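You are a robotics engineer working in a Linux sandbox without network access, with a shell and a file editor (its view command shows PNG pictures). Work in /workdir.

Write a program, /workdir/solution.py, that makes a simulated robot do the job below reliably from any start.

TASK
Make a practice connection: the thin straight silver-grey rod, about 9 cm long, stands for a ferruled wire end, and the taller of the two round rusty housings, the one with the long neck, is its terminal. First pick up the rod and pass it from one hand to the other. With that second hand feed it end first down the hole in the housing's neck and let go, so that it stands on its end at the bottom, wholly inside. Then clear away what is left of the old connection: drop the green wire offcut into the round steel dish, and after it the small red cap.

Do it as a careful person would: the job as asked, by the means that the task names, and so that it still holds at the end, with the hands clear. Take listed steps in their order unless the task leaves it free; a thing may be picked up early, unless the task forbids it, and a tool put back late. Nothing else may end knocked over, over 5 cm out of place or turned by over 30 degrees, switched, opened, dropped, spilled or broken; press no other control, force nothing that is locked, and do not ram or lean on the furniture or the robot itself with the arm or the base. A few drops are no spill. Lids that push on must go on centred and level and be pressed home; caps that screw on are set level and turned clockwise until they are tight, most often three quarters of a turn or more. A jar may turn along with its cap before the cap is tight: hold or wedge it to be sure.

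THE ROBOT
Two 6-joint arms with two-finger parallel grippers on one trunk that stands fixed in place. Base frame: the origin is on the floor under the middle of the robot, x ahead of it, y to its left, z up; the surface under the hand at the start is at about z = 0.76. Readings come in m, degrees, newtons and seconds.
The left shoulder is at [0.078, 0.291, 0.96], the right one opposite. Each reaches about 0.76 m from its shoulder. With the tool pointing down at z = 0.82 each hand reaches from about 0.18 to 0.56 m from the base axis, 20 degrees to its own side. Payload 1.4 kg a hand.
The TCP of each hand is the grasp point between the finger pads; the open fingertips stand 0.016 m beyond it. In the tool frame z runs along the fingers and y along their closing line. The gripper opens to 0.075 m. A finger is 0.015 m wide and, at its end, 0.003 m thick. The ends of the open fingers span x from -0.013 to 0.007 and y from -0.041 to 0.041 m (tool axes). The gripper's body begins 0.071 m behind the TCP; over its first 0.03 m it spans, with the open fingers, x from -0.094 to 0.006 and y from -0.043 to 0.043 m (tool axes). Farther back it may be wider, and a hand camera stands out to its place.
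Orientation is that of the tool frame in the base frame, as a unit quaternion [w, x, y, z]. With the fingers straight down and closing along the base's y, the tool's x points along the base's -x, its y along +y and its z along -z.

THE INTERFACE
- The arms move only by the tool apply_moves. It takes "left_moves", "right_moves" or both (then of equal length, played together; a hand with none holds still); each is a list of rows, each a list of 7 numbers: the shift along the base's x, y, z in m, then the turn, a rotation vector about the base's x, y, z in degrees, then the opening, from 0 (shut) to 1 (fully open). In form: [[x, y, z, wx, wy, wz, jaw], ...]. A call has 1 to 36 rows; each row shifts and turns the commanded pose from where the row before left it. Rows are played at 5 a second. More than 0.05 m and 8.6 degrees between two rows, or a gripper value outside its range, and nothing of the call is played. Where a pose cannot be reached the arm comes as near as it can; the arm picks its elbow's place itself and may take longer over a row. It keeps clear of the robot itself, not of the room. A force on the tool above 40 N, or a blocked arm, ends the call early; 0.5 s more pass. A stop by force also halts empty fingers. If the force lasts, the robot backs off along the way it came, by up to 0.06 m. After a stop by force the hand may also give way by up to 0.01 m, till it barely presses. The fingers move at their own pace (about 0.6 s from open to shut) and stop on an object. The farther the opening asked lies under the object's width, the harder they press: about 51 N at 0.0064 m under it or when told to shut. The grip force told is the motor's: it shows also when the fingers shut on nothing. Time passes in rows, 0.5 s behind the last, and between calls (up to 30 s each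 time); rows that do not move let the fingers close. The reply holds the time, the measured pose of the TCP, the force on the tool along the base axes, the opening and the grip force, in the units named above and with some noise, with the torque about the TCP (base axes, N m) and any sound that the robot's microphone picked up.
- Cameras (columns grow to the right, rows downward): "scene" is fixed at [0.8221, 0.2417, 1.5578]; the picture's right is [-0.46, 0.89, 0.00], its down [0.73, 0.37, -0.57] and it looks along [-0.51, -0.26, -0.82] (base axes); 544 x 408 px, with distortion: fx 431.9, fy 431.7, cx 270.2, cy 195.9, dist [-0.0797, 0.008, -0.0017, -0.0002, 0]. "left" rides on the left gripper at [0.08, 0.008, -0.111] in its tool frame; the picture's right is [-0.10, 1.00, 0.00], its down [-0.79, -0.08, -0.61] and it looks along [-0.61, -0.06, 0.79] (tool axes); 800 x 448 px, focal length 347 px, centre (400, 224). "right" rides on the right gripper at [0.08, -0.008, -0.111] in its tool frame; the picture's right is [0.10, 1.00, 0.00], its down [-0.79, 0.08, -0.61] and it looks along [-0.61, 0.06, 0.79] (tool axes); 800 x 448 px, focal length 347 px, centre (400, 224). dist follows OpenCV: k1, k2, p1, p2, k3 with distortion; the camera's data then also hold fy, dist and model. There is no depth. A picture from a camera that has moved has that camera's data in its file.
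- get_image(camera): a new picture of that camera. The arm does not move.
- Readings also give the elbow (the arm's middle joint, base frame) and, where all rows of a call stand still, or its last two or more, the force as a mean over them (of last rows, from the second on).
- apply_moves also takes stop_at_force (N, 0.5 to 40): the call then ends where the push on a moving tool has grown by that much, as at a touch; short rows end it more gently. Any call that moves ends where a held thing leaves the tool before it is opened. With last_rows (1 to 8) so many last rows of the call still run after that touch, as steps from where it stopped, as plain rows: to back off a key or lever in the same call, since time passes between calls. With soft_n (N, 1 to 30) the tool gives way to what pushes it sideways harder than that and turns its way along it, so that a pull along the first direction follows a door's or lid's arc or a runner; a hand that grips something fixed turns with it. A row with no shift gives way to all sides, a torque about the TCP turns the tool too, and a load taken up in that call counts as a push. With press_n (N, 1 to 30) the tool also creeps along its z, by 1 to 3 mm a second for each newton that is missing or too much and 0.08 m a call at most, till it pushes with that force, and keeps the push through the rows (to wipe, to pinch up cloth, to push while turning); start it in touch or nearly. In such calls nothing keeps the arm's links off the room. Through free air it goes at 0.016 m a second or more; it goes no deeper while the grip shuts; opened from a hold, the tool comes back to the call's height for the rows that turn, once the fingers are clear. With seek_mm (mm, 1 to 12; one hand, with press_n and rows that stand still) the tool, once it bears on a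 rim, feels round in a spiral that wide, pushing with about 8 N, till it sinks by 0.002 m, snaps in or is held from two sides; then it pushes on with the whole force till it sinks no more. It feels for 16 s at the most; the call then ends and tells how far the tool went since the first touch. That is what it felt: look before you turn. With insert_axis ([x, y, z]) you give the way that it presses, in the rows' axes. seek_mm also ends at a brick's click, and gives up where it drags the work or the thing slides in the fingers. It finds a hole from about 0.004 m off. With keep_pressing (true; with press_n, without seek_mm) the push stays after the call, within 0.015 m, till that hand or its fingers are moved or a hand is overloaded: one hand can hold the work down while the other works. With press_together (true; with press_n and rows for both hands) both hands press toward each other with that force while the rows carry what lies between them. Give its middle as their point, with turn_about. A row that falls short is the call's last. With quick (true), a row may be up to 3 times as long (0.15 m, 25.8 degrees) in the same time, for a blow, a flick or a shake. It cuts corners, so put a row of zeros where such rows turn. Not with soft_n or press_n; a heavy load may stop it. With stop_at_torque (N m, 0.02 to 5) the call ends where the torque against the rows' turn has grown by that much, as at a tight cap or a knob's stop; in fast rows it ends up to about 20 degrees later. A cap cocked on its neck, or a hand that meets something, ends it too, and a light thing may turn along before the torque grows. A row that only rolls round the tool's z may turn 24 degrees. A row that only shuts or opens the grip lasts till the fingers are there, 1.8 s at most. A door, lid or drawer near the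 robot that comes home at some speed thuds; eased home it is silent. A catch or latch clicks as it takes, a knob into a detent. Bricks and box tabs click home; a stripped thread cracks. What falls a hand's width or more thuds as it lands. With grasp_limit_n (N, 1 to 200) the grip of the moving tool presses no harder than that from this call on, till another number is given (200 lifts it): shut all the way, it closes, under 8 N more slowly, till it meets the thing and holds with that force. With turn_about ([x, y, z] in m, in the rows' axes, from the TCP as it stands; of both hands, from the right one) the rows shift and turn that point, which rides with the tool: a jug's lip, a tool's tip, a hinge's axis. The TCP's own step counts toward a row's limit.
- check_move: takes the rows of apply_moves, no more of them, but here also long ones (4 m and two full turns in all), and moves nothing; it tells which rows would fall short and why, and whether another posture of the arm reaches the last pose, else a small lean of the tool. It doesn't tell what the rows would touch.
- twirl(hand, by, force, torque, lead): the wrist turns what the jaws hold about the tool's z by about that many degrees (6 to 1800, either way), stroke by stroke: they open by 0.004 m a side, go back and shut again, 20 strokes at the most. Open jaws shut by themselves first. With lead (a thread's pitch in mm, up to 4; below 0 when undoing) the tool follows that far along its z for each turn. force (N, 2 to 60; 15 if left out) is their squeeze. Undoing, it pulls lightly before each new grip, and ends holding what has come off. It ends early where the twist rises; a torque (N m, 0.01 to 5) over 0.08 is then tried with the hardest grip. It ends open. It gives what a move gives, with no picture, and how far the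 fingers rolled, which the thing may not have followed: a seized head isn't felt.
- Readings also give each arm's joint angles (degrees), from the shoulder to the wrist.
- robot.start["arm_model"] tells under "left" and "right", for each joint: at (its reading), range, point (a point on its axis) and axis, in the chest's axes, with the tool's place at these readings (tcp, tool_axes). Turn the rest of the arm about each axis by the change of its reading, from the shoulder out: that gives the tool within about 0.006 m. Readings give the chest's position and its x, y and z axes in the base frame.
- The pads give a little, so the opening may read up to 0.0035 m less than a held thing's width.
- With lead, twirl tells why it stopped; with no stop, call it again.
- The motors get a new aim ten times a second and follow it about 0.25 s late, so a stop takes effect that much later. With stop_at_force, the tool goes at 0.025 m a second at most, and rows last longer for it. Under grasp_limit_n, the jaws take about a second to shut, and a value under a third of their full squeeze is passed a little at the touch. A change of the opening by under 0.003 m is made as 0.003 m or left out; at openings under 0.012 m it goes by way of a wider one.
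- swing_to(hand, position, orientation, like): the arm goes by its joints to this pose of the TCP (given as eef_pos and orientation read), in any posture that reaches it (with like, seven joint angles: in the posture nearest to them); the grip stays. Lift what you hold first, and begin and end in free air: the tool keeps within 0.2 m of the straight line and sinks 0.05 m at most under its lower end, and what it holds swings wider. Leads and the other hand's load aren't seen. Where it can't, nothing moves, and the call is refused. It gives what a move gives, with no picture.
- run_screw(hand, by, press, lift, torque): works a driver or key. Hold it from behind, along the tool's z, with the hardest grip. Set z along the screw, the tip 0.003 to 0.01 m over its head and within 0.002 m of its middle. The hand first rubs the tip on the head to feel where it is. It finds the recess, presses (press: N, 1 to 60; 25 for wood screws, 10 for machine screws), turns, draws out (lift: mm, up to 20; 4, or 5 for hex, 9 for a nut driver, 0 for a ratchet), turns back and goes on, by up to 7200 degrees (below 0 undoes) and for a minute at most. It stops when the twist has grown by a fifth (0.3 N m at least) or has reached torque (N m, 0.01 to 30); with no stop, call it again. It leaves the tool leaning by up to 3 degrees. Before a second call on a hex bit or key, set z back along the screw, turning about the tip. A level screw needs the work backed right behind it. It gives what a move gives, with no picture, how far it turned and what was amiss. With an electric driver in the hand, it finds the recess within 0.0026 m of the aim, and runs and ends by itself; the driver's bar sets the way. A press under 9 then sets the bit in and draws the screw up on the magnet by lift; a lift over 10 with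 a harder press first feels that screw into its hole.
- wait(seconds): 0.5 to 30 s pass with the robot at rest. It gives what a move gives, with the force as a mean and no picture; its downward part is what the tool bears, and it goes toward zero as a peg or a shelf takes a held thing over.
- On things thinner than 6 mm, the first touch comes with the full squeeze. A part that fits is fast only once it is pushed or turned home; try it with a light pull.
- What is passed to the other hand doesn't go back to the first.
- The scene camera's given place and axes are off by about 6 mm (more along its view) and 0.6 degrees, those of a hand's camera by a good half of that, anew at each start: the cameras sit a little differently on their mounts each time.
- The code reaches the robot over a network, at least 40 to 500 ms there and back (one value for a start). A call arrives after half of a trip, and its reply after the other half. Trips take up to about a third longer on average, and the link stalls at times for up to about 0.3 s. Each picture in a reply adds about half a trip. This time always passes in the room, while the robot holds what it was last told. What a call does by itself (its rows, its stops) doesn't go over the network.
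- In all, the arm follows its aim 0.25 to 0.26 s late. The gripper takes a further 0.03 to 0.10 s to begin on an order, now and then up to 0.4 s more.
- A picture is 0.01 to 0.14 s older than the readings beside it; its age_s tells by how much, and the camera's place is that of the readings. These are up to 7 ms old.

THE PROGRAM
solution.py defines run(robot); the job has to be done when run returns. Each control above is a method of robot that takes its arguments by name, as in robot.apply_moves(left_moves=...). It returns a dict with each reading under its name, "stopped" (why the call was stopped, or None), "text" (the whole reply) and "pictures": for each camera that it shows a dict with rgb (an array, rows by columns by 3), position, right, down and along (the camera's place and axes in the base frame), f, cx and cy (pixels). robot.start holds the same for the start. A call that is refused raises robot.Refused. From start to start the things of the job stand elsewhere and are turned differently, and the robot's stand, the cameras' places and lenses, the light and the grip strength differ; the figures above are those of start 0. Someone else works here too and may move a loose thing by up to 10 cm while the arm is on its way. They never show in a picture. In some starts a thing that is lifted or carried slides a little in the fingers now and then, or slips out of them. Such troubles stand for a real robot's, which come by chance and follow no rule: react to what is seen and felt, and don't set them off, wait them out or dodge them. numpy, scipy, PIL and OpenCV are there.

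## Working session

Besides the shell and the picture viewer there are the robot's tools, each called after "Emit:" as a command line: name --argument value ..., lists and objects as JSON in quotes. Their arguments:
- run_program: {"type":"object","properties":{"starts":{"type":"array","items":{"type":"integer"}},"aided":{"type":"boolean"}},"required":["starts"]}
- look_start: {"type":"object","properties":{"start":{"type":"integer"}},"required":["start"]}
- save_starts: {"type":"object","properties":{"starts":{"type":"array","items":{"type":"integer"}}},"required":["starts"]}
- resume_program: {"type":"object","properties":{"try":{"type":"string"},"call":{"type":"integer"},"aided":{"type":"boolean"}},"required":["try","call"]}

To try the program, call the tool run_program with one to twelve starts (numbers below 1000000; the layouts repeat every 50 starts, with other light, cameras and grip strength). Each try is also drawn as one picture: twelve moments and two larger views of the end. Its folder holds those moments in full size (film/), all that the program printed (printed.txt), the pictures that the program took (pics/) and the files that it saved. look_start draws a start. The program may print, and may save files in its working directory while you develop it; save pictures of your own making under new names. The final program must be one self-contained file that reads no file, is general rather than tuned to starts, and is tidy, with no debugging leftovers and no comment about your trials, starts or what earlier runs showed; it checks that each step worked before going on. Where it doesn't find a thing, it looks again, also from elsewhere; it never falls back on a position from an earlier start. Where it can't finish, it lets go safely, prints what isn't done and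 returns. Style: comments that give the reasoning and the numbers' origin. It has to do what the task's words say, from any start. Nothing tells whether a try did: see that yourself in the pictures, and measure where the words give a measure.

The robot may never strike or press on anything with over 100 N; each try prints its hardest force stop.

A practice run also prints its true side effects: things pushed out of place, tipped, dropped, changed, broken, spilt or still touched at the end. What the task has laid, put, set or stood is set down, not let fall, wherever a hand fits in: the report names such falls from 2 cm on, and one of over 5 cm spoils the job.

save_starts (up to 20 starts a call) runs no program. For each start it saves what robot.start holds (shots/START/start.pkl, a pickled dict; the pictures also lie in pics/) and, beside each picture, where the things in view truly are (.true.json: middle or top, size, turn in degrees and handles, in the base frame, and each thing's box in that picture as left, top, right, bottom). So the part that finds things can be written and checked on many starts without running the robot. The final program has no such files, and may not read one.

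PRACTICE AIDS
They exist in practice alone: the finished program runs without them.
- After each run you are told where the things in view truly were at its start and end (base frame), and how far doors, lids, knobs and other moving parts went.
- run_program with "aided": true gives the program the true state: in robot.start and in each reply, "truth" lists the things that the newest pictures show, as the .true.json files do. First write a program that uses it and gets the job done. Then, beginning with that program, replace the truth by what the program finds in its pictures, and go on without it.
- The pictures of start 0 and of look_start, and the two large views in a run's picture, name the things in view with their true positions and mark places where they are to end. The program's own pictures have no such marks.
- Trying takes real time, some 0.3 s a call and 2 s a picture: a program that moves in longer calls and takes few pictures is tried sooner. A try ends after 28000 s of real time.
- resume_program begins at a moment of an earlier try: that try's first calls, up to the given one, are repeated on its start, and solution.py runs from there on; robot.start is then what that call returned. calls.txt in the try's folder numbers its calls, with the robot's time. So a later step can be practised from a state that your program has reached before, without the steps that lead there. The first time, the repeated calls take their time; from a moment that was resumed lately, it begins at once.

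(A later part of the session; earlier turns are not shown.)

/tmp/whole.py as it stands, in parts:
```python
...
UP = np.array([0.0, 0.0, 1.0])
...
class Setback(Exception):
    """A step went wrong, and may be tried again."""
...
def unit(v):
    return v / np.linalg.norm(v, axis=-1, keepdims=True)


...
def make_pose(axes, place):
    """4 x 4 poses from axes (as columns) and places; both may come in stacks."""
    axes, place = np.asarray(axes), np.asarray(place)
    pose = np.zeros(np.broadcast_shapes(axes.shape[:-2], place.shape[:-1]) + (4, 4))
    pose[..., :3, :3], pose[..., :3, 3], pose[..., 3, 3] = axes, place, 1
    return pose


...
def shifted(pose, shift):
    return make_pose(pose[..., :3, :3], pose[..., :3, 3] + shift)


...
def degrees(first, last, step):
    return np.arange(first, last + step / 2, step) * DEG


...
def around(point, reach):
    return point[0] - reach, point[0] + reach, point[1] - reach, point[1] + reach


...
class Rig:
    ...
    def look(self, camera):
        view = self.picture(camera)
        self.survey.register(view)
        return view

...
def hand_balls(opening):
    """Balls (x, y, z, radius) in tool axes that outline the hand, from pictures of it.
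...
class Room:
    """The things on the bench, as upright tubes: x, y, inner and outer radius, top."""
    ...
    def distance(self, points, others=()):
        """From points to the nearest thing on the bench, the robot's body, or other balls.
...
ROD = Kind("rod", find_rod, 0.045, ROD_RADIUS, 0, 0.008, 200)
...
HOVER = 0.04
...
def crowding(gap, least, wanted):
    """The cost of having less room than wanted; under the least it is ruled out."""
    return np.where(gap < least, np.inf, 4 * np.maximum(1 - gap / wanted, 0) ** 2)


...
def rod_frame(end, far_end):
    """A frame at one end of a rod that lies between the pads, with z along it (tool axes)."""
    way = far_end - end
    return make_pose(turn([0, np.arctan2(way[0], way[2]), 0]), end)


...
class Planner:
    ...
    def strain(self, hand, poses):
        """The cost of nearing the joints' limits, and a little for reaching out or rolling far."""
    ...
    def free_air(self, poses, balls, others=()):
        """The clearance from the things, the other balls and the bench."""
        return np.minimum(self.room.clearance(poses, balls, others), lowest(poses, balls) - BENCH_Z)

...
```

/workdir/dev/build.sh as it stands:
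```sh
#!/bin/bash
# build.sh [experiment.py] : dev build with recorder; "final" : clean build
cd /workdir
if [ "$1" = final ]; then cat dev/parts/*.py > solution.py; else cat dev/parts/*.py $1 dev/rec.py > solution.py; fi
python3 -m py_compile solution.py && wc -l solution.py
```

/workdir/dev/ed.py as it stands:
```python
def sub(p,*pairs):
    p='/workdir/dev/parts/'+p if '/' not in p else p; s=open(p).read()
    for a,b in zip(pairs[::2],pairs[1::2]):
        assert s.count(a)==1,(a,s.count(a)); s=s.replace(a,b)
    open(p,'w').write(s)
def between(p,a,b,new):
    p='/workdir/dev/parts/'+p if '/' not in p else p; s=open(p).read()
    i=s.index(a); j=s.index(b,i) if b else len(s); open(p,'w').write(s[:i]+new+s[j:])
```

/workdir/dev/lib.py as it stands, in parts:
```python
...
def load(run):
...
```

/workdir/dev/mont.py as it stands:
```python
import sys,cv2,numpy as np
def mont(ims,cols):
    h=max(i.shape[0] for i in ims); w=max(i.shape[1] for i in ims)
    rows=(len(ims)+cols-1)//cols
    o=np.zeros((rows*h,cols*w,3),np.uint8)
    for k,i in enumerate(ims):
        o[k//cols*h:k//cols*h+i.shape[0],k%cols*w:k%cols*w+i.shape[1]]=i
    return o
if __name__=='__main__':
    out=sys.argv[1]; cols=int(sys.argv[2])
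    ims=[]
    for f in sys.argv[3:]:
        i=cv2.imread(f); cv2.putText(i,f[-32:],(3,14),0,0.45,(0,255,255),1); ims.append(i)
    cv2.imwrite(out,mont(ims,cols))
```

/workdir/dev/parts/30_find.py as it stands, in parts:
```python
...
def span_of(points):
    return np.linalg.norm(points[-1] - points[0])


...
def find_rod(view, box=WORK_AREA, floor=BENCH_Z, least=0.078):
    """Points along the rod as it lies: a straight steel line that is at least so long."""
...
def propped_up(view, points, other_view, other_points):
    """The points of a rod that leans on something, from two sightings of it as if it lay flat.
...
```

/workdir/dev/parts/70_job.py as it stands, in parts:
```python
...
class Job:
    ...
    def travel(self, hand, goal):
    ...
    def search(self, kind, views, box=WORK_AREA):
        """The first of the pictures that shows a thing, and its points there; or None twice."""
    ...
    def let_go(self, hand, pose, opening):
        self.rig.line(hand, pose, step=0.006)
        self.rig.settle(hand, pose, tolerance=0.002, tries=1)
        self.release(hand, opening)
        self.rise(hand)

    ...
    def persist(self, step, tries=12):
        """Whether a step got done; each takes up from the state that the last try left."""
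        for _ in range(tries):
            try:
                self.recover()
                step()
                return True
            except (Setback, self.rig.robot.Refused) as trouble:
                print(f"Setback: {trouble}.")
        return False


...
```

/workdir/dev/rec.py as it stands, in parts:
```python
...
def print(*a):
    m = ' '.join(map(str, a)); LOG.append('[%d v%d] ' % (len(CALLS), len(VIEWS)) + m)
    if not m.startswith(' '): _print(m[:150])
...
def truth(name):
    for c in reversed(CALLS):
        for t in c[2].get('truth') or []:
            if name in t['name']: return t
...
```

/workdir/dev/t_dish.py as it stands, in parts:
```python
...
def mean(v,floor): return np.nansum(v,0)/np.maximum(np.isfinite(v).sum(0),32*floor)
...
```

```bash
cd /workdir; dev/build.sh final; awk 'length>100' solution.py; python3 -m pyflakes solution.py 2>&1 | head; grep -n -i -E "debug|trial|start [0-9]|earlier run|TODO|DEV|open\(|pickle" solution.py; sed -n 58,201p dev/parts/10_base.py
```

```text
1900 solution.py
python3.13: No module named pyflakes
def shifted(pose, shift):
    return make_pose(pose[..., :3, :3], pose[..., :3, 3] + shift)


def to_base(pose, points):
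    """Points given in a pose's axes; a stack of poses gives a stack of such lists."""
    if pose.ndim > 2:
        return np.asarray(points) @ pose[:, :3, :3].transpose(0, 2, 1) + pose[:, None, :3, 3]
    return np.asarray(points) @ pose[:3, :3].T + pose[:3, 3]


def to_local(pose, points):
    return (np.asarray(points) - pose[:3, 3]) @ pose[:3, :3]


def tool_axes(heading, tilt, side=0.0):
    """Fingers down, then swung forward by tilt and sideways by side, facing the heading.

    The hand's camera trails behind the heading, so a forward tilt lowers it.
    """
    angles = np.stack(np.broadcast_arrays(heading, side, np.pi - tilt), -1)
    return Rotation.from_euler("ZXY", angles.reshape(-1, 3)).as_matrix().reshape(*angles.shape, 3)


def degrees(first, last, step):
    return np.arange(first, last + step / 2, step) * DEG


def grid(*ranges):
    """Every combination of the values given, as one flat array for each."""
    return [a.ravel() for a in np.meshgrid(*ranges, indexing="ij")]


# ---------------------------------------------------------------- kinematics

class Arm:
    """A yaw joint, three pitch joints and a two-joint wrist, sized from the arm model."""

    # A straighter elbow gives only 8 mm more reach, and makes friction read as a large force.
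    LEAST_BEND = 20 * DEG

    def __init__(self, name, start):
        model = start["arm_model"][name]
        points = np.array(model["point"]) + start["chest position"]
        # The model lists seven joints; its third is a dummy that never moves.
        q = np.delete(model["at"], 2) * DEG
        self.limits = np.delete(model["range"], 2, axis=0) * DEG
        self.side = 1 if name == "left" else -1
        self.base = np.append(points[0, :2], points[1, 2])
        self.offset = np.linalg.norm(points[1] - self.base)
        axis = np.array(model["axis"][5])
        wrist = points[5] + axis * (axis @ (points[6] - points[5]))
        fore = points[4] - points[3]
        self.links = np.linalg.norm([points[3] - points[1], fore, wrist - points[4]], axis=1)
        self.crook = q[1] + q[2] - np.arctan2(np.linalg.norm(fore[:2]), fore[2])
        tcp = np.add(model["tcp"], start["chest position"])
        self.wrist_to_tcp = np.array(model["tool_axes"]) @ (tcp - wrist)
        # Set by the calibration: true angles less the readings (the limits hold for the
        # readings), and how the whole arm stands off its drawn place.
        self.zero_errors = np.zeros(6)
        self.stance = np.eye(4)
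        # Joint angles from or to which no way was found, or at which the robot would not go on.
        self.dead_ends = []

    def chain(self, q):
        """The tool's pose at joint angles q, and a point on and the axis of each joint."""
        azimuth = -self.side * q[0]
        out = np.array([np.cos(azimuth), np.sin(azimuth), 0])
        across = np.array([-out[1], out[0], 0])
        pitches = np.cumsum(q[1:4]) - [0, self.crook, 0]
        ways = np.outer(np.sin(pitches), out) + np.outer(np.cos(pitches), UP)
        shoulder = self.base + self.offset * out
        elbow, forearm_end, wrist = shoulder + np.cumsum(ways * self.links[:, None], axis=0)
        link = np.column_stack([np.cross(across, ways[2]), across, ways[2]])
        axes = link @ turn([self.side * (np.pi / 2 - q[4]), 0, 0]) @ turn([0, 0, -self.side * q[5]])
        points = np.array([self.base, shoulder, elbow, forearm_end, wrist, wrist])
        spins = np.array([-self.side * UP, across, across, across,
                          -self.side * link[:, 0], -self.side * axes[:, 2]])
        return make_pose(axes, wrist + axes @ self.wrist_to_tcp), points, spins

    def solve(self, pose):
        """Elbow-up joint angles for poses, and their margin to the nearest limit.

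        A nearly straight elbow counts as a limit. The margin is negative out of reach.
        """
        def dot(a, b):
            return np.sum(a * b, axis=-1)

        x, z = pose[..., :3, 0], pose[..., :3, 2]
        wrist = pose[..., :3, 3] - pose[..., :3, :3] @ self.wrist_to_tcp - self.base
        out = unit(wrist * [1, 1, 0])
        across = np.cross(UP, out)
        sine = np.clip(-dot(z, across), -0.9999, 0.9999)[..., None]
        cosine = np.sqrt(1 - sine ** 2)
        way = (z + across * sine) / cosine
        pitch = np.arctan2(dot(way, out), way[..., 2]) % (2 * np.pi)
        roll = np.arctan2(dot(x, across * cosine + way * sine), dot(x, np.cross(across, way)))
        upper, fore, last = self.links
        end = wrist - last * way - self.offset * out
        reach = (dot(end, end) - upper ** 2 - fore ** 2) / (2 * upper * fore)
        bend = np.arccos(np.clip(reach, -1, np.cos(self.LEAST_BEND - 4 * DEG)))
        q1 = (np.arctan2(dot(end, out), end[..., 2])
              - np.arctan2(fore * np.sin(bend), upper + fore * np.cos(bend)))
        q2 = bend + self.crook
        q = np.stack([-self.side * np.arctan2(out[..., 1], out[..., 0]), q1, q2, pitch - q1 - q2,
                      np.pi / 2 - self.side * np.arcsin(sine[..., 0]), -self.side * roll], -1)
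        read = q - self.zero_errors
        margin = np.minimum(read - self.limits[:, 0], self.limits[:, 1] - read).min(-1)
        spare = np.where(reach < 1, np.arccos(np.clip(reach, -1, 1)), 1 - reach) - self.LEAST_BEND
        return q, np.minimum(margin, spare)

    def reach(self, pose):
        """The same for true poses in the room."""
        return self.solve(np.linalg.inv(self.stance) @ pose)

    def forearm(self, poses):
        """Points along the forearm, for each of a stack of true poses."""
        yaw, shoulder, elbow = self.reach(poses)[0].T[:3, :, None, None]
        out = np.cos(yaw) * [1, 0, 0] - np.sin(yaw) * [0, self.side, 0]
        upper, fore = (np.sin(pitch) * out + np.cos(pitch) * UP
                       for pitch in (shoulder, shoulder + elbow - self.crook))
        return to_base(self.stance, self.base + self.offset * out + self.links[0] * upper
                       + np.linspace(0, self.links[1], 6)[:, None] * fore)

    def weight_torques(self, q):
        """Roughly what gravity puts on each joint (N m), for a light arm's masses."""
        tool, points, spins = self.chain(q)
        centres = np.vstack([(points[1:4] + points[2:5]) / 2, to_base(tool, [-0.034, 0, -0.096])])
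        weights = -9.8 * np.outer([1.2, 1.0, 0.7, 0.9], UP)
        return np.array([np.cross(centres[first:] - point, weights[first:]).sum(0) @ spin
                         for first, point, spin in zip((0, 0, 1, 2, 3, 3), points, spins)])


class Reading:
    """What the motors of one arm tell, and what bends it away from that."""

    def __init__(self, arm, q, tool, commanded):
        self.arm, self.q, self.tool = arm, q, tool
        self.as_read = np.linalg.inv(arm.chain(q)[0]) @ tool
        torques = arm.weight_torques(q)
        # Play is taken up on the side of the weight. The yaw joint bears none: it
        # rests on the side that it was last pushed to, which its lag gives away.
        push = torques / 0.1
        push[0] = (arm.solve(commanded)[0][0] - q[0]) / 0.002
```

```bash
cd /workdir; sed -n 118,330p dev/parts/20_survey.py
```

```text
# ---------------------------------------------------------------- self-calibration

class Survey:
    """Finds where the cameras and fingers truly are, from the mottling of the bench.

    The readings are off by degrees, but mostly through constant joint offsets, sag and
    play. Spots of the bench that are matched between pictures must meet in its plane;
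    a bundle adjustment picks the arm errors, camera mounts and a small slack for each
    picture that make them do so.
    """

    # Expected value and spread of an arm's errors, from fits of this model to this type of arm.
    ARM_MEAN, ARM_SPREAD = np.hstack([
        DEG * np.array([[0, .25, -.85, 0, 0, 0], [.6, .3, .5, 2.5, 1.5, 2.5]]),       # offsets
        DEG * np.array([[0, .03, .17, .2, .5, 0], [.01, .03, .06, .12, .15, .25]]),   # sag per N m
        DEG * np.array([[-.14, 0, 0, .06, .19, .08], [.03, .01, .01, .06, .06, .08]]),  # play
        DEG * np.array([[0, -1], [.25, .25]]),                      # its base's tilt about x and y
        [[0, 0, -.003], [.003, .002, .001]]])                       # its base's shift
    # What that leaves unexplained in each joint, from one pose to the next.
    SLACK = DEG * np.array([0.06, 0.05, 0.05, 0.1, 0.12, 0.1])
    # The base's turn and shift for a unit of each error. The readings hold fairly well at
    # the fingertips, so an offset of the fourth joint comes with a shift by its lever.
    STANCE = np.zeros((6, 23))
    STANCE[[0, 1, 3, 4, 5], 18:], STANCE[3, 3] = np.eye(5), 0.26
    # A mount's turn and shift in camera axes; the interface gives these sizes.
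    HAND_MOUNT = np.array([0.005, 0.005, 0.005, 0.002, 0.002, 0.004])
    SCENE_MOUNT = np.array([0.01, 0.01, 0.01, 0.005, 0.005, 0.009])
    # Where these sit among the unknowns; six slacks for each picture follow them.
    ARM = {"left": slice(0, 23), "right": slice(23, 46)}
    MOUNT = {"left": slice(46, 52), "right": slice(52, 58), "scene": slice(58, 64)}

    def __init__(self, arms):
        self.arms, self.views = arms, []
        self.mean = np.concatenate([self.ARM_MEAN, self.ARM_MEAN, np.zeros(18)])
        self.spread = np.concatenate([self.ARM_SPREAD, self.ARM_SPREAD,
                                      self.HAND_MOUNT, self.HAND_MOUNT, self.SCENE_MOUNT])
        self.x = self.mean.copy()
        self.matches = []       # (view, other view, rays in the one, rays in the other)
        self.fingertips = {}    # hand: (a view of it, points in the tool, their pixels)
        self.latest = {}        # hand: its last view
        self.cells = Patch(BENCH, BENCH_Z, 0.01).points
        self._set_arms()

    def add(self, view):
        view.learn_bench_colour()
        view.slack = slice(len(self.x), len(self.x) + 6)
        view.index = len(self.views)
        self.views.append(view)
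        self.x, self.mean = np.append(self.x, np.zeros(6)), np.append(self.mean, np.zeros(6))
        self.spread = np.append(self.spread, self.SLACK)
        self.latest[view.camera] = view
        self._place(view)
        view.bare = view.bare_bench().astype(np.uint8)

    def calibrate(self):
        """Register all pictures so far, from a wide search to a narrow one."""
        for step, radius, scale in ((0.002, 24, 0.006), (0.002, 7, 0.0015), (0.001, 5, 0.0005)):
            patch = Patch(BENCH, BENCH_Z, step)
            maps = {view: self._texture(view, patch) for view in self.views}
            self.matches = []
            for view in self.views:
                for other in self._partners(view, self.views[:view.index], 6):
                    self._match(view, other, patch, maps[view], maps[other], radius)
            self._adjust(scale, 10)

    def register(self, view):
        """Place a new picture; after calibration it is known to a few millimetres already."""
        self.add(view)
        seen = self.cells[self._cover(view) > 0]
        if len(seen) < 30:
            return
        low, high = seen.min(0) - 0.01, seen.max(0) + 0.01
        patch = Patch((low[0], high[0], low[1], high[1]), BENCH_Z, 0.001)
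        own = self._texture(view, patch)
        for other in self._partners(view, self.views[:-1], 4):
            self._match(view, other, patch, own, self._texture(other, patch), 9)
        self._adjust(0.0005, 5)

    def joint_errors(self, hand, reading):
        """True joint angles less the read ones; the last picture's slack fades with distance."""
        errors = reading.causes @ self.x[self.ARM[hand]][:18]
        last = self.latest.get(hand)
        if last is not None:
            errors += self.x[last.slack] * np.exp(-np.sum((reading.q - last.reading.q) ** 2) / 0.5)
        return errors

    def _set_arms(self):
        for hand, arm in self.arms.items():
            errors = self.x[self.ARM[hand]]
            tilt, shift = turn(self.STANCE[:3] @ errors), self.STANCE[3:] @ errors
            arm.zero_errors = errors[:6]
            arm.stance = make_pose(tilt, arm.base + shift - tilt @ arm.base)

    def _place(self, view):
        """Set the view's pose; return its twist (turn, shift) for a change of each unknown."""
        mount = self.x[self.MOUNT[view.camera]]
        mount = make_pose(turn(mount[:3]), mount[3:])
        slope = np.zeros((6, len(self.x)))
        view.pose = view.given @ mount
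        if view.reading is not None:
            reading, arm, own = view.reading, self.arms[view.camera], self.ARM[view.camera]
            errors = reading.causes @ self.x[own][:18] + self.x[view.slack]
            tool, points, spins = arm.chain(reading.q + errors)
            view.tool = arm.stance @ tool @ reading.as_read
            view.pose = view.tool @ np.linalg.inv(reading.tool) @ view.pose
            eye = view.pose[:3, 3]
            slope[:, view.slack] = np.hstack([spins, np.cross(spins, eye - points)]).T
            by_joints = slope[:, view.slack] @ reading.causes
            slope[:, own] = self.STANCE + np.pad(by_joints, ((0, 0), (0, 5)))
            slope[3:, own] += np.cross(self.STANCE[:3].T, eye - arm.base).T
        slope[:, self.MOUNT[view.camera]] = np.kron(np.eye(2), view.pose[:3, :3])
        return slope

    def _cover(self, view, points=None):
        """1 where the view shows bare bench finely enough to make out the mottling."""
        points = self.cells if points is None else points
        fine = view.coarseness(points) < (0.004 if view.reading is None else 0.003)
        return (view.sample(view.bare, points) * fine).astype(np.float32)

    def _partners(self, view, others, count):
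        """Pictures that share much bench with this one and were taken from elsewhere."""
        own = self._cover(view)

        def worth(other):
            apart = np.linalg.norm(other.pose[:3, 3] - view.pose[:3, 3])
            return np.sum(own * self._cover(other)) * min(1.0, 0.2 + apart / 0.15)

        return sorted(others, key=worth, reverse=True)[:count]

    def _texture(self, view, patch):
        """The bench from above, band-passed to its mottling of about 5 to 30 mm."""
        mask = self._cover(view, patch.points)
        light = view.sample(view.colours(0.7)[..., 0], patch.points)
        fine, broad = (blur_within(light, mask, size / patch.step) for size in (0.0015, 0.007))
        return (fine - broad) * mask, mask

    def _match(self, view, other, patch, own, theirs, radius):
        """Correlate 44 mm squares of two textures, up to radius cells apart."""
        half = round(0.022 / patch.step)
        size = (2 * half + 1,) * 2
        usable = (cv2.blur(own[1], size) > 0.85) & (cv2.blur(theirs[1], size) > 0.75)
        padded = np.pad(theirs[0], radius)
        pairs = []
        for i, j in zip(*grid(*(np.arange(half, n - half, half) for n in usable.shape))):
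            if not usable[i, j]:
                continue
            window = padded[i - half:i + half + 2 * radius + 1, j - half:j + half + 2 * radius + 1]
            square = own[0][i - half:i + half + 1, j - half:j + half + 1]
            score = cv2.matchTemplate(window, square, cv2.TM_CCOEFF_NORMED)
            peak = peak_of(score)
            if peak is not None and score.max() > 0.55:
                pairs.append([(i, j), peak + (i - radius, j - radius)])
        if len(pairs) >= 4:
            spots = patch.place(pairs)
            self.matches.append((view, other, to_local(view.pose, spots[:, 0]),
                                 to_local(other.pose, spots[:, 1])))

    @staticmethod
    def _hit(view, rays):
        """Where camera rays meet the bench, and how that moves with the camera's twist."""
        rays = rays @ view.pose[:3, :3].T
        sight = rays * (BENCH_Z - view.pose[2, 3]) / rays[:, 2:]
        slide = np.tile(np.eye(3)[:2], (len(rays), 1, 1))
        slide[:, :, 2] = -rays[:, :2] / rays[:, 2:]
        return (view.pose[:3, 3] + sight)[:, :2], np.concatenate(
            [np.cross(sight[:, None], slide), slide], -1)

    def _adjust(self, scale, rounds):
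        """Gauss-Newton with weights that narrow down to scale, so false matches drop out."""
        for remaining in reversed(range(rounds)):
            slopes = np.vstack([self._place(view) for view in self.views])
            hessian, gradient = np.zeros((len(slopes),) * 2), np.zeros(len(slopes))
            width = scale * (1 + 7 * (remaining / rounds) ** 2)
            for view, other, rays, other_rays in self.matches:
                spots, slope = self._hit(view, rays)
                others, other_slope = self._hit(other, other_rays)
                miss = spots - others
                # Neighbouring squares overlap and share errors, so each counts a fifth.
                weight = 0.2 / (scale * (1 + np.sum(miss ** 2, -1) / width ** 2)) ** 2
                slope = np.concatenate([slope, -other_slope], -1).reshape(-1, 12)
                weighted = slope.T * np.repeat(weight, 2)
                rows = np.concatenate([6 * v.index + np.arange(6) for v in (view, other)])
                hessian[np.ix_(rows, rows)] += weighted @ slope
                gradient[rows] += weighted @ miss.ravel()
            hessian = slopes.T @ hessian @ slopes + np.diag(self.spread ** -2.0)
            gradient = slopes.T @ gradient + (self.x - self.mean) / self.spread ** 2
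            for hand, (view, points, pixels) in self.fingertips.items():
                local = to_local(view.pose, to_base(view.tool, points))
                slide = np.tile(np.eye(3)[:2], (len(local), 1, 1))
                slide[:, :, 2] = -local[:, :2] / local[:, 2:]
                # Scaled so that half a pixel is one standard error.
                slide *= 2 * view.focal[0] / local[:, 2, None, None]
                slope = -np.concatenate([np.cross(local[:, None], slide), slide], -1).reshape(-1, 6)
                miss = 2 * (view.project(to_base(view.tool, points)) - pixels).ravel()
                hessian[self.MOUNT[hand], self.MOUNT[hand]] += slope.T @ slope
                gradient[self.MOUNT[hand]] += slope.T @ miss
            self.x = self.x - np.linalg.solve(hessian, gradient)
            self._set_arms()
        for view in self.views:
            self._place(view)


def peak_of(score):
    """The highest cell to a fraction of a cell, or None where it lies on the border."""
    i, j = np.unravel_index(score.argmax(), score.shape)
    if not (0 < i < score.shape[0] - 1 and 0 < j < score.shape[1] - 1):
        return None
    return np.array([index + 0.5 * (a - c) / min(a - 2 * b + c, -1e-9) for index, (a, b, c)
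                     in ((i, score[i - 1:i + 2, j]), (j, score[i, j - 1:j + 2]))])
```

```bash
cd /workdir; sed -n 66,185p dev/parts/70_job.py
```

```text
                yield self.rig.look(hand)
            if len(tried) == 3:
                return

    def views_of_bench(self):
        for hand in HANDS:
            self.park(hand)
        yield self.room.refresh(self.rig.look("scene"))
        for hand in HANDS:
            for pose in self.rig.tour(hand):
                self.travel(hand, pose)
                yield self.room.refresh(self.rig.look(hand))
            self.park(hand)

    def search(self, kind, views, box=WORK_AREA):
        """The first of the pictures that shows a thing, and its points there; or None twice."""
        looked = []
        for view in views:
            points = kind.find(view, box)
            if points is not None:
                return view, points
            looked.append(view)
        # An end may be hidden by the dish or a housing. Their edges look like a short rod.
        parts = [(view, kind.find(view.without(self.room.bodies()), box, least=kind.least_seen))
                 for view in looked]
        return max((part for part in parts if part[1] is not None),
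                   key=lambda part: span_of(part[1]), default=(None, None))

    def locate(self, kind):
        """The points of a thing that lies anywhere on the bench, or None."""
        return self.search(kind, self.views_of_bench())[1]

    def inspect(self, hand, pose):
        """Bring the rod to a pose and measure how it lies in the fingers, with the other camera."""
        rig, rod = self.rig, self.plan.load[hand][:, :3]
        aside = pose[:3, :3] @ np.cross([0, 0.022, 0], unit(rod[-1] - rod[0]))
        # To the side that takes it up, or else toward the shoulder, where it is sure to reach.
        aside = shifted(pose, aside * np.sign(aside @ [-0.5, 0, 1]))
        self.travel(hand, aside)
        rig.grip(other_hand(hand), MAX_OPENING)
        for before in self.views_of(other_hand(hand), to_base(pose, rod[12]),
                                    lambda sights: 8 * (1 - abs(sights @ pose[:3, 1]))):
            start = rig.tool(hand)
            rig.line(hand, pose, step=0.008)
            back = np.linalg.inv(rig.tool(hand)) @ start
            rig.look(hand)
            view = rig.look(other_hand(hand))
            seen = find_held_rod(view, before, rig.tool(hand), rig.tool(hand) @ back, rod)
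            if seen is not None:
                self.plan.load[hand] = as_balls(seen, ROD_RADIUS)
                return view
            rig.line(hand, aside, step=0.008)
        if self.grips(hand):
            self.set_down(hand)
        raise Setback(f"the rod is not to be seen in the {hand} hand")

    # ---- picking up and putting down

    def pick(self, kind, points, hands, grip_cost):
        """Take a thing seen at these points with one of the hands, which come with a cost each."""
        rig, plan = self.rig, self.plan
        if points is None:
            raise Setback(f"the {kind.name} is not to be seen")

        def best_grasp(points, hands):
            if kind is CAP:
                self.room.cap = None
            if kind is ROD:
                points = self.room.whole_rod(points)
            grasp = min((plan.grasp(hand, kind, points, grip_cost) for hand in hands),
                        key=lambda grasp: grasp.cost + hands[grasp.hand])
            if not np.isfinite(grasp.cost):
                raise Setback(f"the {kind.name} lies where it cannot be taken")
            return grasp

        grasp = best_grasp(points, hands)
        hand, place = grasp.hand, points.mean(0)
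        self.park(other_hand(hand))
        rig.grip(hand, MAX_OPENING)
        box = around(place, 0.08)
        view, points = self.search(kind, self.views_of(hand, place, like=grasp.pose), box)
        for _ in range(2):
            if points is None:
                raise Setback(f"the {kind.name} is no longer where it was seen")
            grasp = best_grasp(points, {hand: 0})
            rig.grip(hand, grasp.opening)
            self.travel(hand, shifted(grasp.pose, HOVER * UP))
            # A last look from close by, where the fingers may hide a part of it.
            close = rig.look(hand)
            seen = kind.find(close, box, least=kind.least_seen)
            if seen is None:
                raise Setback(f"the {kind.name} is not to be seen from close by")
            spot = nearest_on(points, to_base(grasp.pose, PINCH))
            spot = close.on_level(close.project(spot), seen[0, 2])
            shift = nearest_on(seen, spot) - spot
            if np.linalg.norm(shift) < 0.006:
                break
            points = propped_up(view, points, close, seen) if kind is ROD else None
        else:
            raise Setback(f"the {kind.name} has been moved")
        pose = shifted(grasp.pose, shift)
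        rig.line(hand, shifted(pose, 0.009 * UP), step=0.008)
        rig.settle(hand, shifted(pose, 0.009 * UP), tolerance=0.002, tries=2)
        rig.line(hand, shifted(pose, -kind.press * UP), step=0.003)
        rig.settle(hand, shifted(pose, -kind.press * UP), tolerance=kind.press + 0.0018, tries=2)
        rig.grip(hand, 0, kind.force)
        plan.load[hand] = as_balls(longer_end_last(grasp.load), min(kind.radius, CAP_HEIGHT / 2))
        self.rise(hand)
        if not self.grips(hand):
            raise Setback(f"the {kind.name} did not come up with the hand")
        return hand

    def lower(self, hand, places, rolls, avoid=()):
        """Bring the load over the best of the places; return how to let go of it there."""
        opening = self.rig.gap(hand) + 0.014
        cost, pose = self.plan.lowering(hand, places, rolls, opening, avoid)
        if not np.isfinite(cost):
            raise Setback(f"the {hand} hand finds no place to let go")
        self.travel(hand, shifted(pose, HOVER * UP))
        return pose, opening
```

```bash
cd /workdir/dev; python3 - <<'EOF'
from lib import *
D=load('016_start12'); V=D['V']; room=Room(V[2:13]); c=np.array([.371,.016,.783])
class J: pass
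j=J(); j.room=room
for a in range(17,70,5):
    tags=[v.tag.split(' < ')[0] for v in V[a:a+4]]
    box=around(find_rod(V[a-1]).mean(0),.08)
    view,p=Job.search(j,ROD,V[a:a+3],box); seen=find_rod(V[a+3],box,least=.045)
    q=propped_up(view,p,V[a+3],seen)
    print(a,tags,view.index,None if q is None else (q[[0,-1]].round(3).tolist(),((q.mean(0)-c)*1e3).round(1),round(span_of(q),3)))
    if a>30: break
sed=open('fake.py').read(); print(sed[:1500])
EOF
```

```text
17 ['views_of', 'views_of', 'views_of', 'pick'] 19 None
22 ['views_of', 'views_of', 'views_of', 'pick'] 24 ([[0.383, -0.018, 0.761], [0.361, 0.051, 0.804]], array([0.3, 3.3, 1.6]), np.float64(0.084))
27 ['views_of', 'views_of', 'views_of', 'pick'] 29 ([[0.383, -0.018, 0.762], [0.361, 0.051, 0.804]], array([0.2, 3.2, 1.6]), np.float64(0.083))
32 ['views_of', 'views_of', 'views_of', 'pick'] 34 ([[0.383, -0.017, 0.761], [0.361, 0.051, 0.804]], array([0.1, 3.9, 1.4]), np.float64(0.083))
import sys,time; sys.path.insert(0,'/workdir/dev')
from lib import *
import copy
class FakeRig(Rig):
    def __init__(s,start):
        s.arms={h:Arm(h,start) for h in HANDS}; s.survey=Survey(s.arms)
        s.tools={h:s.parking(h) for h in HANDS}; s.gaps=dict.fromkeys(HANDS,.075)
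    def tool(s,h): return s.tools[h]
    def gap(s,h): return s.gaps[h]
if not os.path.exists('/tmp/room0.pkl'):
    D=tour(TOURS[0]); R=Room(D['V'][1:14]); pickle.dump(R.__dict__,open('/tmp/room0.pkl','wb'))
def fake(s,seed=None):
    T=truths(s); st=pickle.load(open(f'/workdir/shots/{s}/start.pkl','rb'))
    R=Room.__new__(Room); R.__dict__.update(pickle.load(open('/tmp/room0.pkl','rb')))
    m=np.array([*T['housing']['centre'][:2],MOUTH_Z]); R.clutter=R.clutter+np.append((m-R.mouth)[:2],[0,0,0]); R.mouth=m; R.corner=m+[.135,.2,0]
    R.dish=np.array([*T['dish']['centre'][:2],DISH_RIM_Z]); R.cap=np.array(T['cap']['centre'])
    rig=FakeRig(st)
    a=np.radians(T['rod']['yaw']); rod=np.array(T['rod']['centre'])+np.outer(np.linspace(-.5,.5,17)*ROD_LENGTH,[np.cos(a),np.sin(a),0])
    a=np.radians(T['wire']['yaw']+90); u=np.linspace(-.5,.5,17); wire=np.array(T['wire']['centre'])+np.outer(u*.08,[np.cos(a),np.sin(a),0])+np.outer((u**2*4-.5)*.018,[-np.sin(a),np.cos(a),0])
    return rig,R,Planner(rig,R),rod,wire
def desc(rig,h,pose):
    q,m=rig.arms[h].reach(pose); e=Rotation.from_matrix(pose[:3,:3]@turn([0,np.pi,0])).as_euler('ZXY')/DEG
    return f"p{pose[:3,3].round(3)} h{e[0]:.0f} s{e[1]:.0f} t{-e[2
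```

```bash
cd /workdir/dev; python3 - <<'EOF'
from ed import sub
sub('70_job.py','''        for _ in range(2):
            if points is None:''','''        # The second round is for a rod that turns out to lean on something.
        for _ in range(2):
            if points is None:''','''            except (Setback, self.rig.robot.Refused) as trouble:
''','''            # A picture that shows next to nothing can also upset a fit.
            except (Setback, self.rig.robot.Refused, np.linalg.LinAlgError, cv2.error) as trouble:
''')
EOF
cat > inject3.py <<'EOF'


# ======== dev only: leave the rod leaning on the dish's rim
_ho = Job.hand_over
def hand_over(self, giver):
    if hasattr(self, 'propped'): return _ho(self, giver)
    self.propped = True; plan, rig = self.plan, self.rig; rod = plan.load[giver][:, :3]; best = []
    for a in degrees(-150, -30, 10):
        out = np.array([np.cos(a), np.sin(a), 0]); top = self.room.dish + 0.067 * out + 0.008 * UP; low = top + 0.0715 * out - 0.046 * UP
        for root, tip in ((low, top), (top, low)):
            z = unit(tip - root); y = unit(np.cross(UP, z))
            for s in (1, -1):
                pose = make_pose(np.column_stack([np.cross(s * y, z), s * y, z]), root) @ np.linalg.inv(rod_frame(rod[0], rod[-1]))
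                if pose[2, 2] < -0.5:
                    best.append((float(plan.strain(giver, pose[None])[0] + crowding(plan.free_air(pose[None], hand_balls(0.02)), 0.003, 0.02)[0] + crowding(self.room.distance(low[None]), 0.02, 0.05)[0]), pose))
    cost, pose = min(best, key=lambda b: b[0])
    self.travel(giver, shifted(pose, HOVER * UP)); self.let_go(giver, pose, 0.018)
    t = None; rig.look('scene'); t = truth('rod')
    raise Setback(f"INJECTED prop {cost:.1f} {t and (t['centre'], t['yaw'])}")
Job.hand_over = hand_over
EOF
cd ..; dev/build.sh dev/inject3.py
```

```text
1996 solution.py
```

Emit:
run_program --starts '[12,31,0,26]' --aided true

```text
start 12: the program ran to its end; ended at 468 s after 217 calls; force stops 0; side effects: none; picture: runs/019_start12/film.png
truly, at the start (base frame, m): welding rod stub middle [0.492, -0.216, 0.762], turned 84.0 degrees; green wire offcut middle [0.515, 0.171, 0.762], turned 142.0 degrees; steel parts dish middle [0.366, 0.124, 0.781], turned 79.0 degrees; red thread cap middle [0.399, -0.097, 0.768], turned 129.0 degrees; nut middle [0.37, 0.144, 0.778], turned 79.0 degrees; nut middle [0.378, 0.081, 0.778], turned 79.0 degrees; slatted gate leaf middle [0.364, -0.691, 1.186], turned to 0.0 degrees (shut 0.0, open 170.0); lattice gate middle [0.476, -0.636, 1.183], turned to 0.0 degrees (shut 32.0, open -35.0); tall bearing housing middle [0.56, 0.0, 0.819], turned -90.0 degrees; swarf crumb middle [0.615, -0.509, 0.762], turned 10.0 degrees; rusty wire offcut middle [0.611, -0.535, 0.761], turned -112.0 degrees; rusty wire offcut middle [0.628, -0.564, 0.761], turned -134.0 degrees; short bearing housing middle [0.605, 0.411, 0.794], turned -43.0 degrees; steel wire offcut middle [0.646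, -0.523, 0.761], turned -167.0 degrees
truly, at the end (base frame, m): tall housing bush top [0.56, 0.0, 0.76], turned -115.0 degrees; green wire offcut middle [0.339, 0.114, 0.776], turned 16.0 degrees; steel parts dish middle [0.366, 0.124, 0.781], turned 79.0 degrees; red thread cap middle [0.393, 0.118, 0.782], turned 151.0 degrees; nut middle [0.37, 0.144, 0.778], turned 79.0 degrees; nut middle [0.378, 0.081, 0.778], turned 79.0 degrees; lattice gate middle [0.476, -0.636, 1.183], turned to 0.0 degrees (shut 32.0, open -35.0); slatted gate leaf middle [0.364, -0.691, 1.186], turned to 0.0 degrees (shut 0.0, open 170.0); short bearing housing middle [0.605, 0.411, 0.794], turned -43.0 degrees; yellow cold chisel middle [0.621, -0.185, 0.771], turned 62.0 degrees
truly, parts that move: slatted gate leaf turns from 0 (shut) to 170 (open) degrees: 0 at the start, 0 to 0 on the way, 0 at the end; lattice gate turns from 32 (shut) to -35 (open) degrees: 0 at the start, 0 to 0 on the way, 0 at the end
Setback: INJECTED prop 0.5 ([0.315, 0.034, 0.785], 59.0).
Done.
[real s 425 pictures 53 ]

start 31: the program ran to its end; ended at 500 s after 220 calls; force stops 0; side effects: none; picture: runs/019_start31/film.png
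truly, at the start (base frame, m): welding rod stub middle [0.426, -0.188, 0.762], turned -86.0 degrees; green wire offcut middle [0.531, 0.204, 0.762], turned 127.0 degrees; steel parts dish middle [0.373, 0.152, 0.781], turned -91.0 degrees; red thread cap middle [0.443, -0.035, 0.768], turned -15.0 degrees; nut middle [0.353, 0.192, 0.778], turned -91.0 degrees; nut middle [0.373, 0.132, 0.778], turned -91.0 degrees; tall bearing housing middle [0.56, 0.05, 0.819], turned -90.0 degrees; yellow cold chisel middle [0.621, -0.135, 0.771], turned 62.0 degrees
truly, at the end (base frame, m): tall housing bush top [0.56, 0.05, 0.76], turned -115.0 degrees; green wire offcut middle [0.377, 0.148, 0.776], turned 119.0 degrees; steel parts dish middle [0.373, 0.152, 0.781], turned -91.0 degrees; red thread cap middle [0.402, 0.118, 0.782], turned -20.0 degrees; nut middle [0.353, 0.192, 0.778], turned -91.0 degrees; nut middle [0.373, 0.132, 0.778], turned -91.0 degrees; slatted gate leaf middle [0.364, -0.641, 1.186], turned to 0.0 degrees (shut 0.0, open 170.0); lattice gate middle [0.476, -0.586, 1.183], turned to 0.0 degrees (shut 32.0, open -35.0); swarf crumb middle [0.615, -0.459, 0.762], turned 10.0 degrees
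truly, parts that move: slatted gate leaf turns from 0 (shut) to 170 (open) degrees: 0 at the start, 0 to 0 on the way, 0 at the end; lattice gate turns from 32 (shut) to -35 (open) degrees: 0 at the start, 0 to 0 on the way, 0 at the end
Setback: INJECTED prop 0.5 ([0.304, 0.071, 0.784], -130.0).
Done.
[real s 445 pictures 53 ]

start 0: the program ran to its end; ended at 480 s after 218 calls; force stops 0; side effects: none; picture: runs/019_start0/film.png
truly, at the start (base frame, m): welding rod stub middle [0.424, -0.209, 0.762], turned 68.0 degrees; green wire offcut middle [0.567, 0.207, 0.762], turned -87.0 degrees; steel parts dish middle [0.367, 0.185, 0.781], turned -6.0 degrees; red thread cap middle [0.376, -0.052, 0.768], turned 113.0 degrees; nut middle [0.325, 0.169, 0.778], turned -6.0 degrees; nut middle [0.387, 0.183, 0.778], turned -6.0 degrees; tall bearing housing middle [0.56, 0.0, 0.819], turned -90.0 degrees; yellow cold chisel middle [0.621, -0.185, 0.771], turned 62.0 degrees
truly, at the end (base frame, m): tall housing bush top [0.56, 0.0, 0.76], turned -115.0 degrees; green wire offcut middle [0.367, 0.183, 0.776], turned -136.0 degrees; steel parts dish middle [0.367, 0.185, 0.781], turned -6.0 degrees; red thread cap middle [0.39, 0.213, 0.782], turned 56.0 degrees; nut middle [0.325, 0.169, 0.778], turned -6.0 degrees; nut middle [0.387, 0.183, 0.778], turned -6.0 degrees; short bearing housing middle [0.605, 0.411, 0.794], turned -43.0 degrees; lattice gate middle [0.476, -0.636, 1.183], turned to 0.0 degrees (shut 32.0, open -35.0); slatted gate leaf middle [0.364, -0.691, 1.186], turned to 0.0 degrees (shut 0.0, open 170.0); yellow cold chisel middle [0.621, -0.185, 0.771], turned 62.0 degrees
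truly, parts that move: lattice gate turns from 32 (shut) to -35 (open) degrees: 0 at the start, 0 to 0 on the way, 0 at the end; slatted gate leaf turns from 0 (shut) to 170 (open) degrees: 0 at the start, 0 to 0 on the way, 0 at the end
Setback: INJECTED prop 0.5 ([0.315, 0.095, 0.785], 60.0).
Done.
[real s 438 pictures 54 ]

start 26: the program ran to its end; ended at 421 s after 221 calls; force stops 0; side effects: none; picture: runs/019_start26/film.png
truly, at the start (base frame, m): welding rod stub middle [0.436, -0.157, 0.762], turned 38.0 degrees; green wire offcut middle [0.581, 0.189, 0.762], turned -69.0 degrees; steel parts dish middle [0.338, 0.148, 0.781], turned 26.0 degrees; red thread cap middle [0.389, -0.074, 0.768], turned -133.0 degrees; nut middle [0.311, 0.112, 0.778], turned 26.0 degrees; nut middle [0.356, 0.157, 0.778], turned 26.0 degrees; tall bearing housing middle [0.56, 0.05, 0.819], turned -90.0 degrees; yellow cold chisel middle [0.621, -0.135, 0.771], turned 62.0 degrees
truly, at the end (base frame, m): tall housing bush top [0.56, 0.05, 0.76], turned -115.0 degrees; green wire offcut middle [0.331, 0.159, 0.776], turned -139.0 degrees; steel parts dish middle [0.338, 0.148, 0.781], turned 26.0 degrees; red thread cap middle [0.372, 0.176, 0.782], turned 156.0 degrees; nut middle [0.356, 0.157, 0.778], turned 26.0 degrees; nut middle [0.311, 0.112, 0.778], turned 26.0 degrees; slatted gate leaf middle [0.364, -0.641, 1.186], turned to 0.0 degrees (shut 0.0, open 170.0); lattice gate middle [0.476, -0.586, 1.183], turned to 0.0 degrees (shut 32.0, open -35.0); swarf crumb middle [0.615, -0.459, 0.762], turned 10.0 degrees
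truly, parts that move: slatted gate leaf turns from 0 (shut) to 170 (open) degrees: 0 at the start, 0 to 0 on the way, 0 at the end; lattice gate turns from 32 (shut) to -35 (open) degrees: 0 at the start, 0 to 0 on the way, 0 at the end
Setback: INJECTED prop 0.4 ([0.287, 0.056, 0.785], 59.0).
Done.
[real s 386 pictures 54 ]
```

```bash
cd /workdir; for s in 12 31 0 26; do echo == $s; cut -c1-170 runs/019_start$s/trace.txt | grep -A6 "INJECTED" | grep -v settle; done; dev/build.sh final; awk 'length>100' solution.py; grep -c "dev only" solution.py; cp solution.py dev/final_v1.py
```

```text
== 12
[55 v17] Setback: INJECTED prop 0.5 ([0.315, 0.034, 0.785], 59.0).
[110 t251 v32] grip: left to 0.000 f200: gap 0.0031 force 51.1 z 0.0181
[111 t253 v32] pick: rod left p[0.316 0.039 0.83 ] h-121 s-0 t-0 m42 root [32.2 -0.  -6.8] tip [-39.1   0.   39.6] gap 0.0031
[111 t253 v32] meeting: 1.1 p[ 0.315 -0.1    0.827] h-64 s-14 t49 m55 wanted [-4.7  0.   2.4] [44.1  0.  72. ]
[121 t273 v35] inspect: left root [ 31.3   0.  -12.8] tip [-41.5   0.   31.1] gap 0.0031 err [-1.9  1.4 -0.6]
[121 t273 v35] taking: 0.4 p[ 0.334 -0.145  0.837] h-46 s38 t-34 m41
== 31
[57 v17] Setback: INJECTED prop 0.5 ([0.304, 0.071, 0.784], -130.0).
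[110 t275 v32] grip: left to 0.000 f200: gap 0.003 force 58.2 z 0.0160
[111 t277 v32] pick: rod left p[0.306 0.072 0.832] h-130 s-1 t-0 m36 root [27.  -0.  -2.8] tip [-42.2   0.   40.5] gap 0.003
[111 t277 v32] meeting: 0.7 p[ 0.381 -0.099  0.827] h-60 s0 t47 m65 wanted [-6.8  0.   4.2] [53.3  0.  64.3]
[121 t297 v35] inspect: left root [ 31.7   0.  -14.1] tip [-41.2   0.   29.7] gap 0.003 err [-0.2 -1.  -0.1]
[121 t297 v35] taking: 0.6 p[ 0.401 -0.143  0.84 ] h-42 s47 t-21 m38
[128 t309 v36] grip: right to 0.000 f200: gap 0.0033 force 58.2 z 0.0646
== 0
[55 v17] Setback: INJECTED prop 0.5 ([0.315, 0.095, 0.785], 60.0).
[108 t258 v32] grip: left to 0.000 f200: gap 0.003 force 51.2 z 0.0157
[109 t260 v32] pick: rod left p[0.315 0.094 0.831] h-121 s-1 t-0 m39 root [31.5 -0.  -7.1] tip [-39.8   0.   41. ] gap 0.003
[109 t260 v32] meeting: 0.8 p[ 0.349 -0.099  0.826] h-64 s-14 t50 m64 wanted [-4.7  0.   2.4] [44.1  0.  72. ]
[119 t279 v35] inspect: left root [38.9  0.  -9.9] tip [-36.1   0.   30. ] gap 0.0028 err [-0.4 -2.1 -3.6]
[119 t279 v35] taking: 0.6 p[ 0.364 -0.138  0.83 ] h-29 s54 t-20 m32
[126 t291 v36] grip: right to 0.000 f200: gap 0.0036 force 51.0 z 0.0494
== 26
[55 v17] Setback: INJECTED prop 0.4 ([0.287, 0.056, 0.785], 59.0).
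[105 t216 v31] grip: left to 0.000 f200: gap 0.0031 force 60.0 z 0.0137
[106 t218 v31] pick: rod left p[0.286 0.062 0.828] h-121 s-1 t-0 m38 root [25.5 -0.  -2.2] tip [-39.6  -0.   39.5] gap 0.0031
[106 t218 v31] meeting: 0.8 p[ 0.347 -0.102  0.827] h-60 s0 t48 m64 wanted [-6.8  0.   4.2] [53.3  0.  64.3]
[116 t235 v34] inspect: left root [ 30.1   0.  -18.1] tip [-41.4   0.   27.8] gap 0.0031 err [-2.1  0.9 -0.2]
[116 t235 v34] taking: 0.6 p[ 0.364 -0.143  0.843] h-43 s48 t-23 m39
1902 solution.py
0
```

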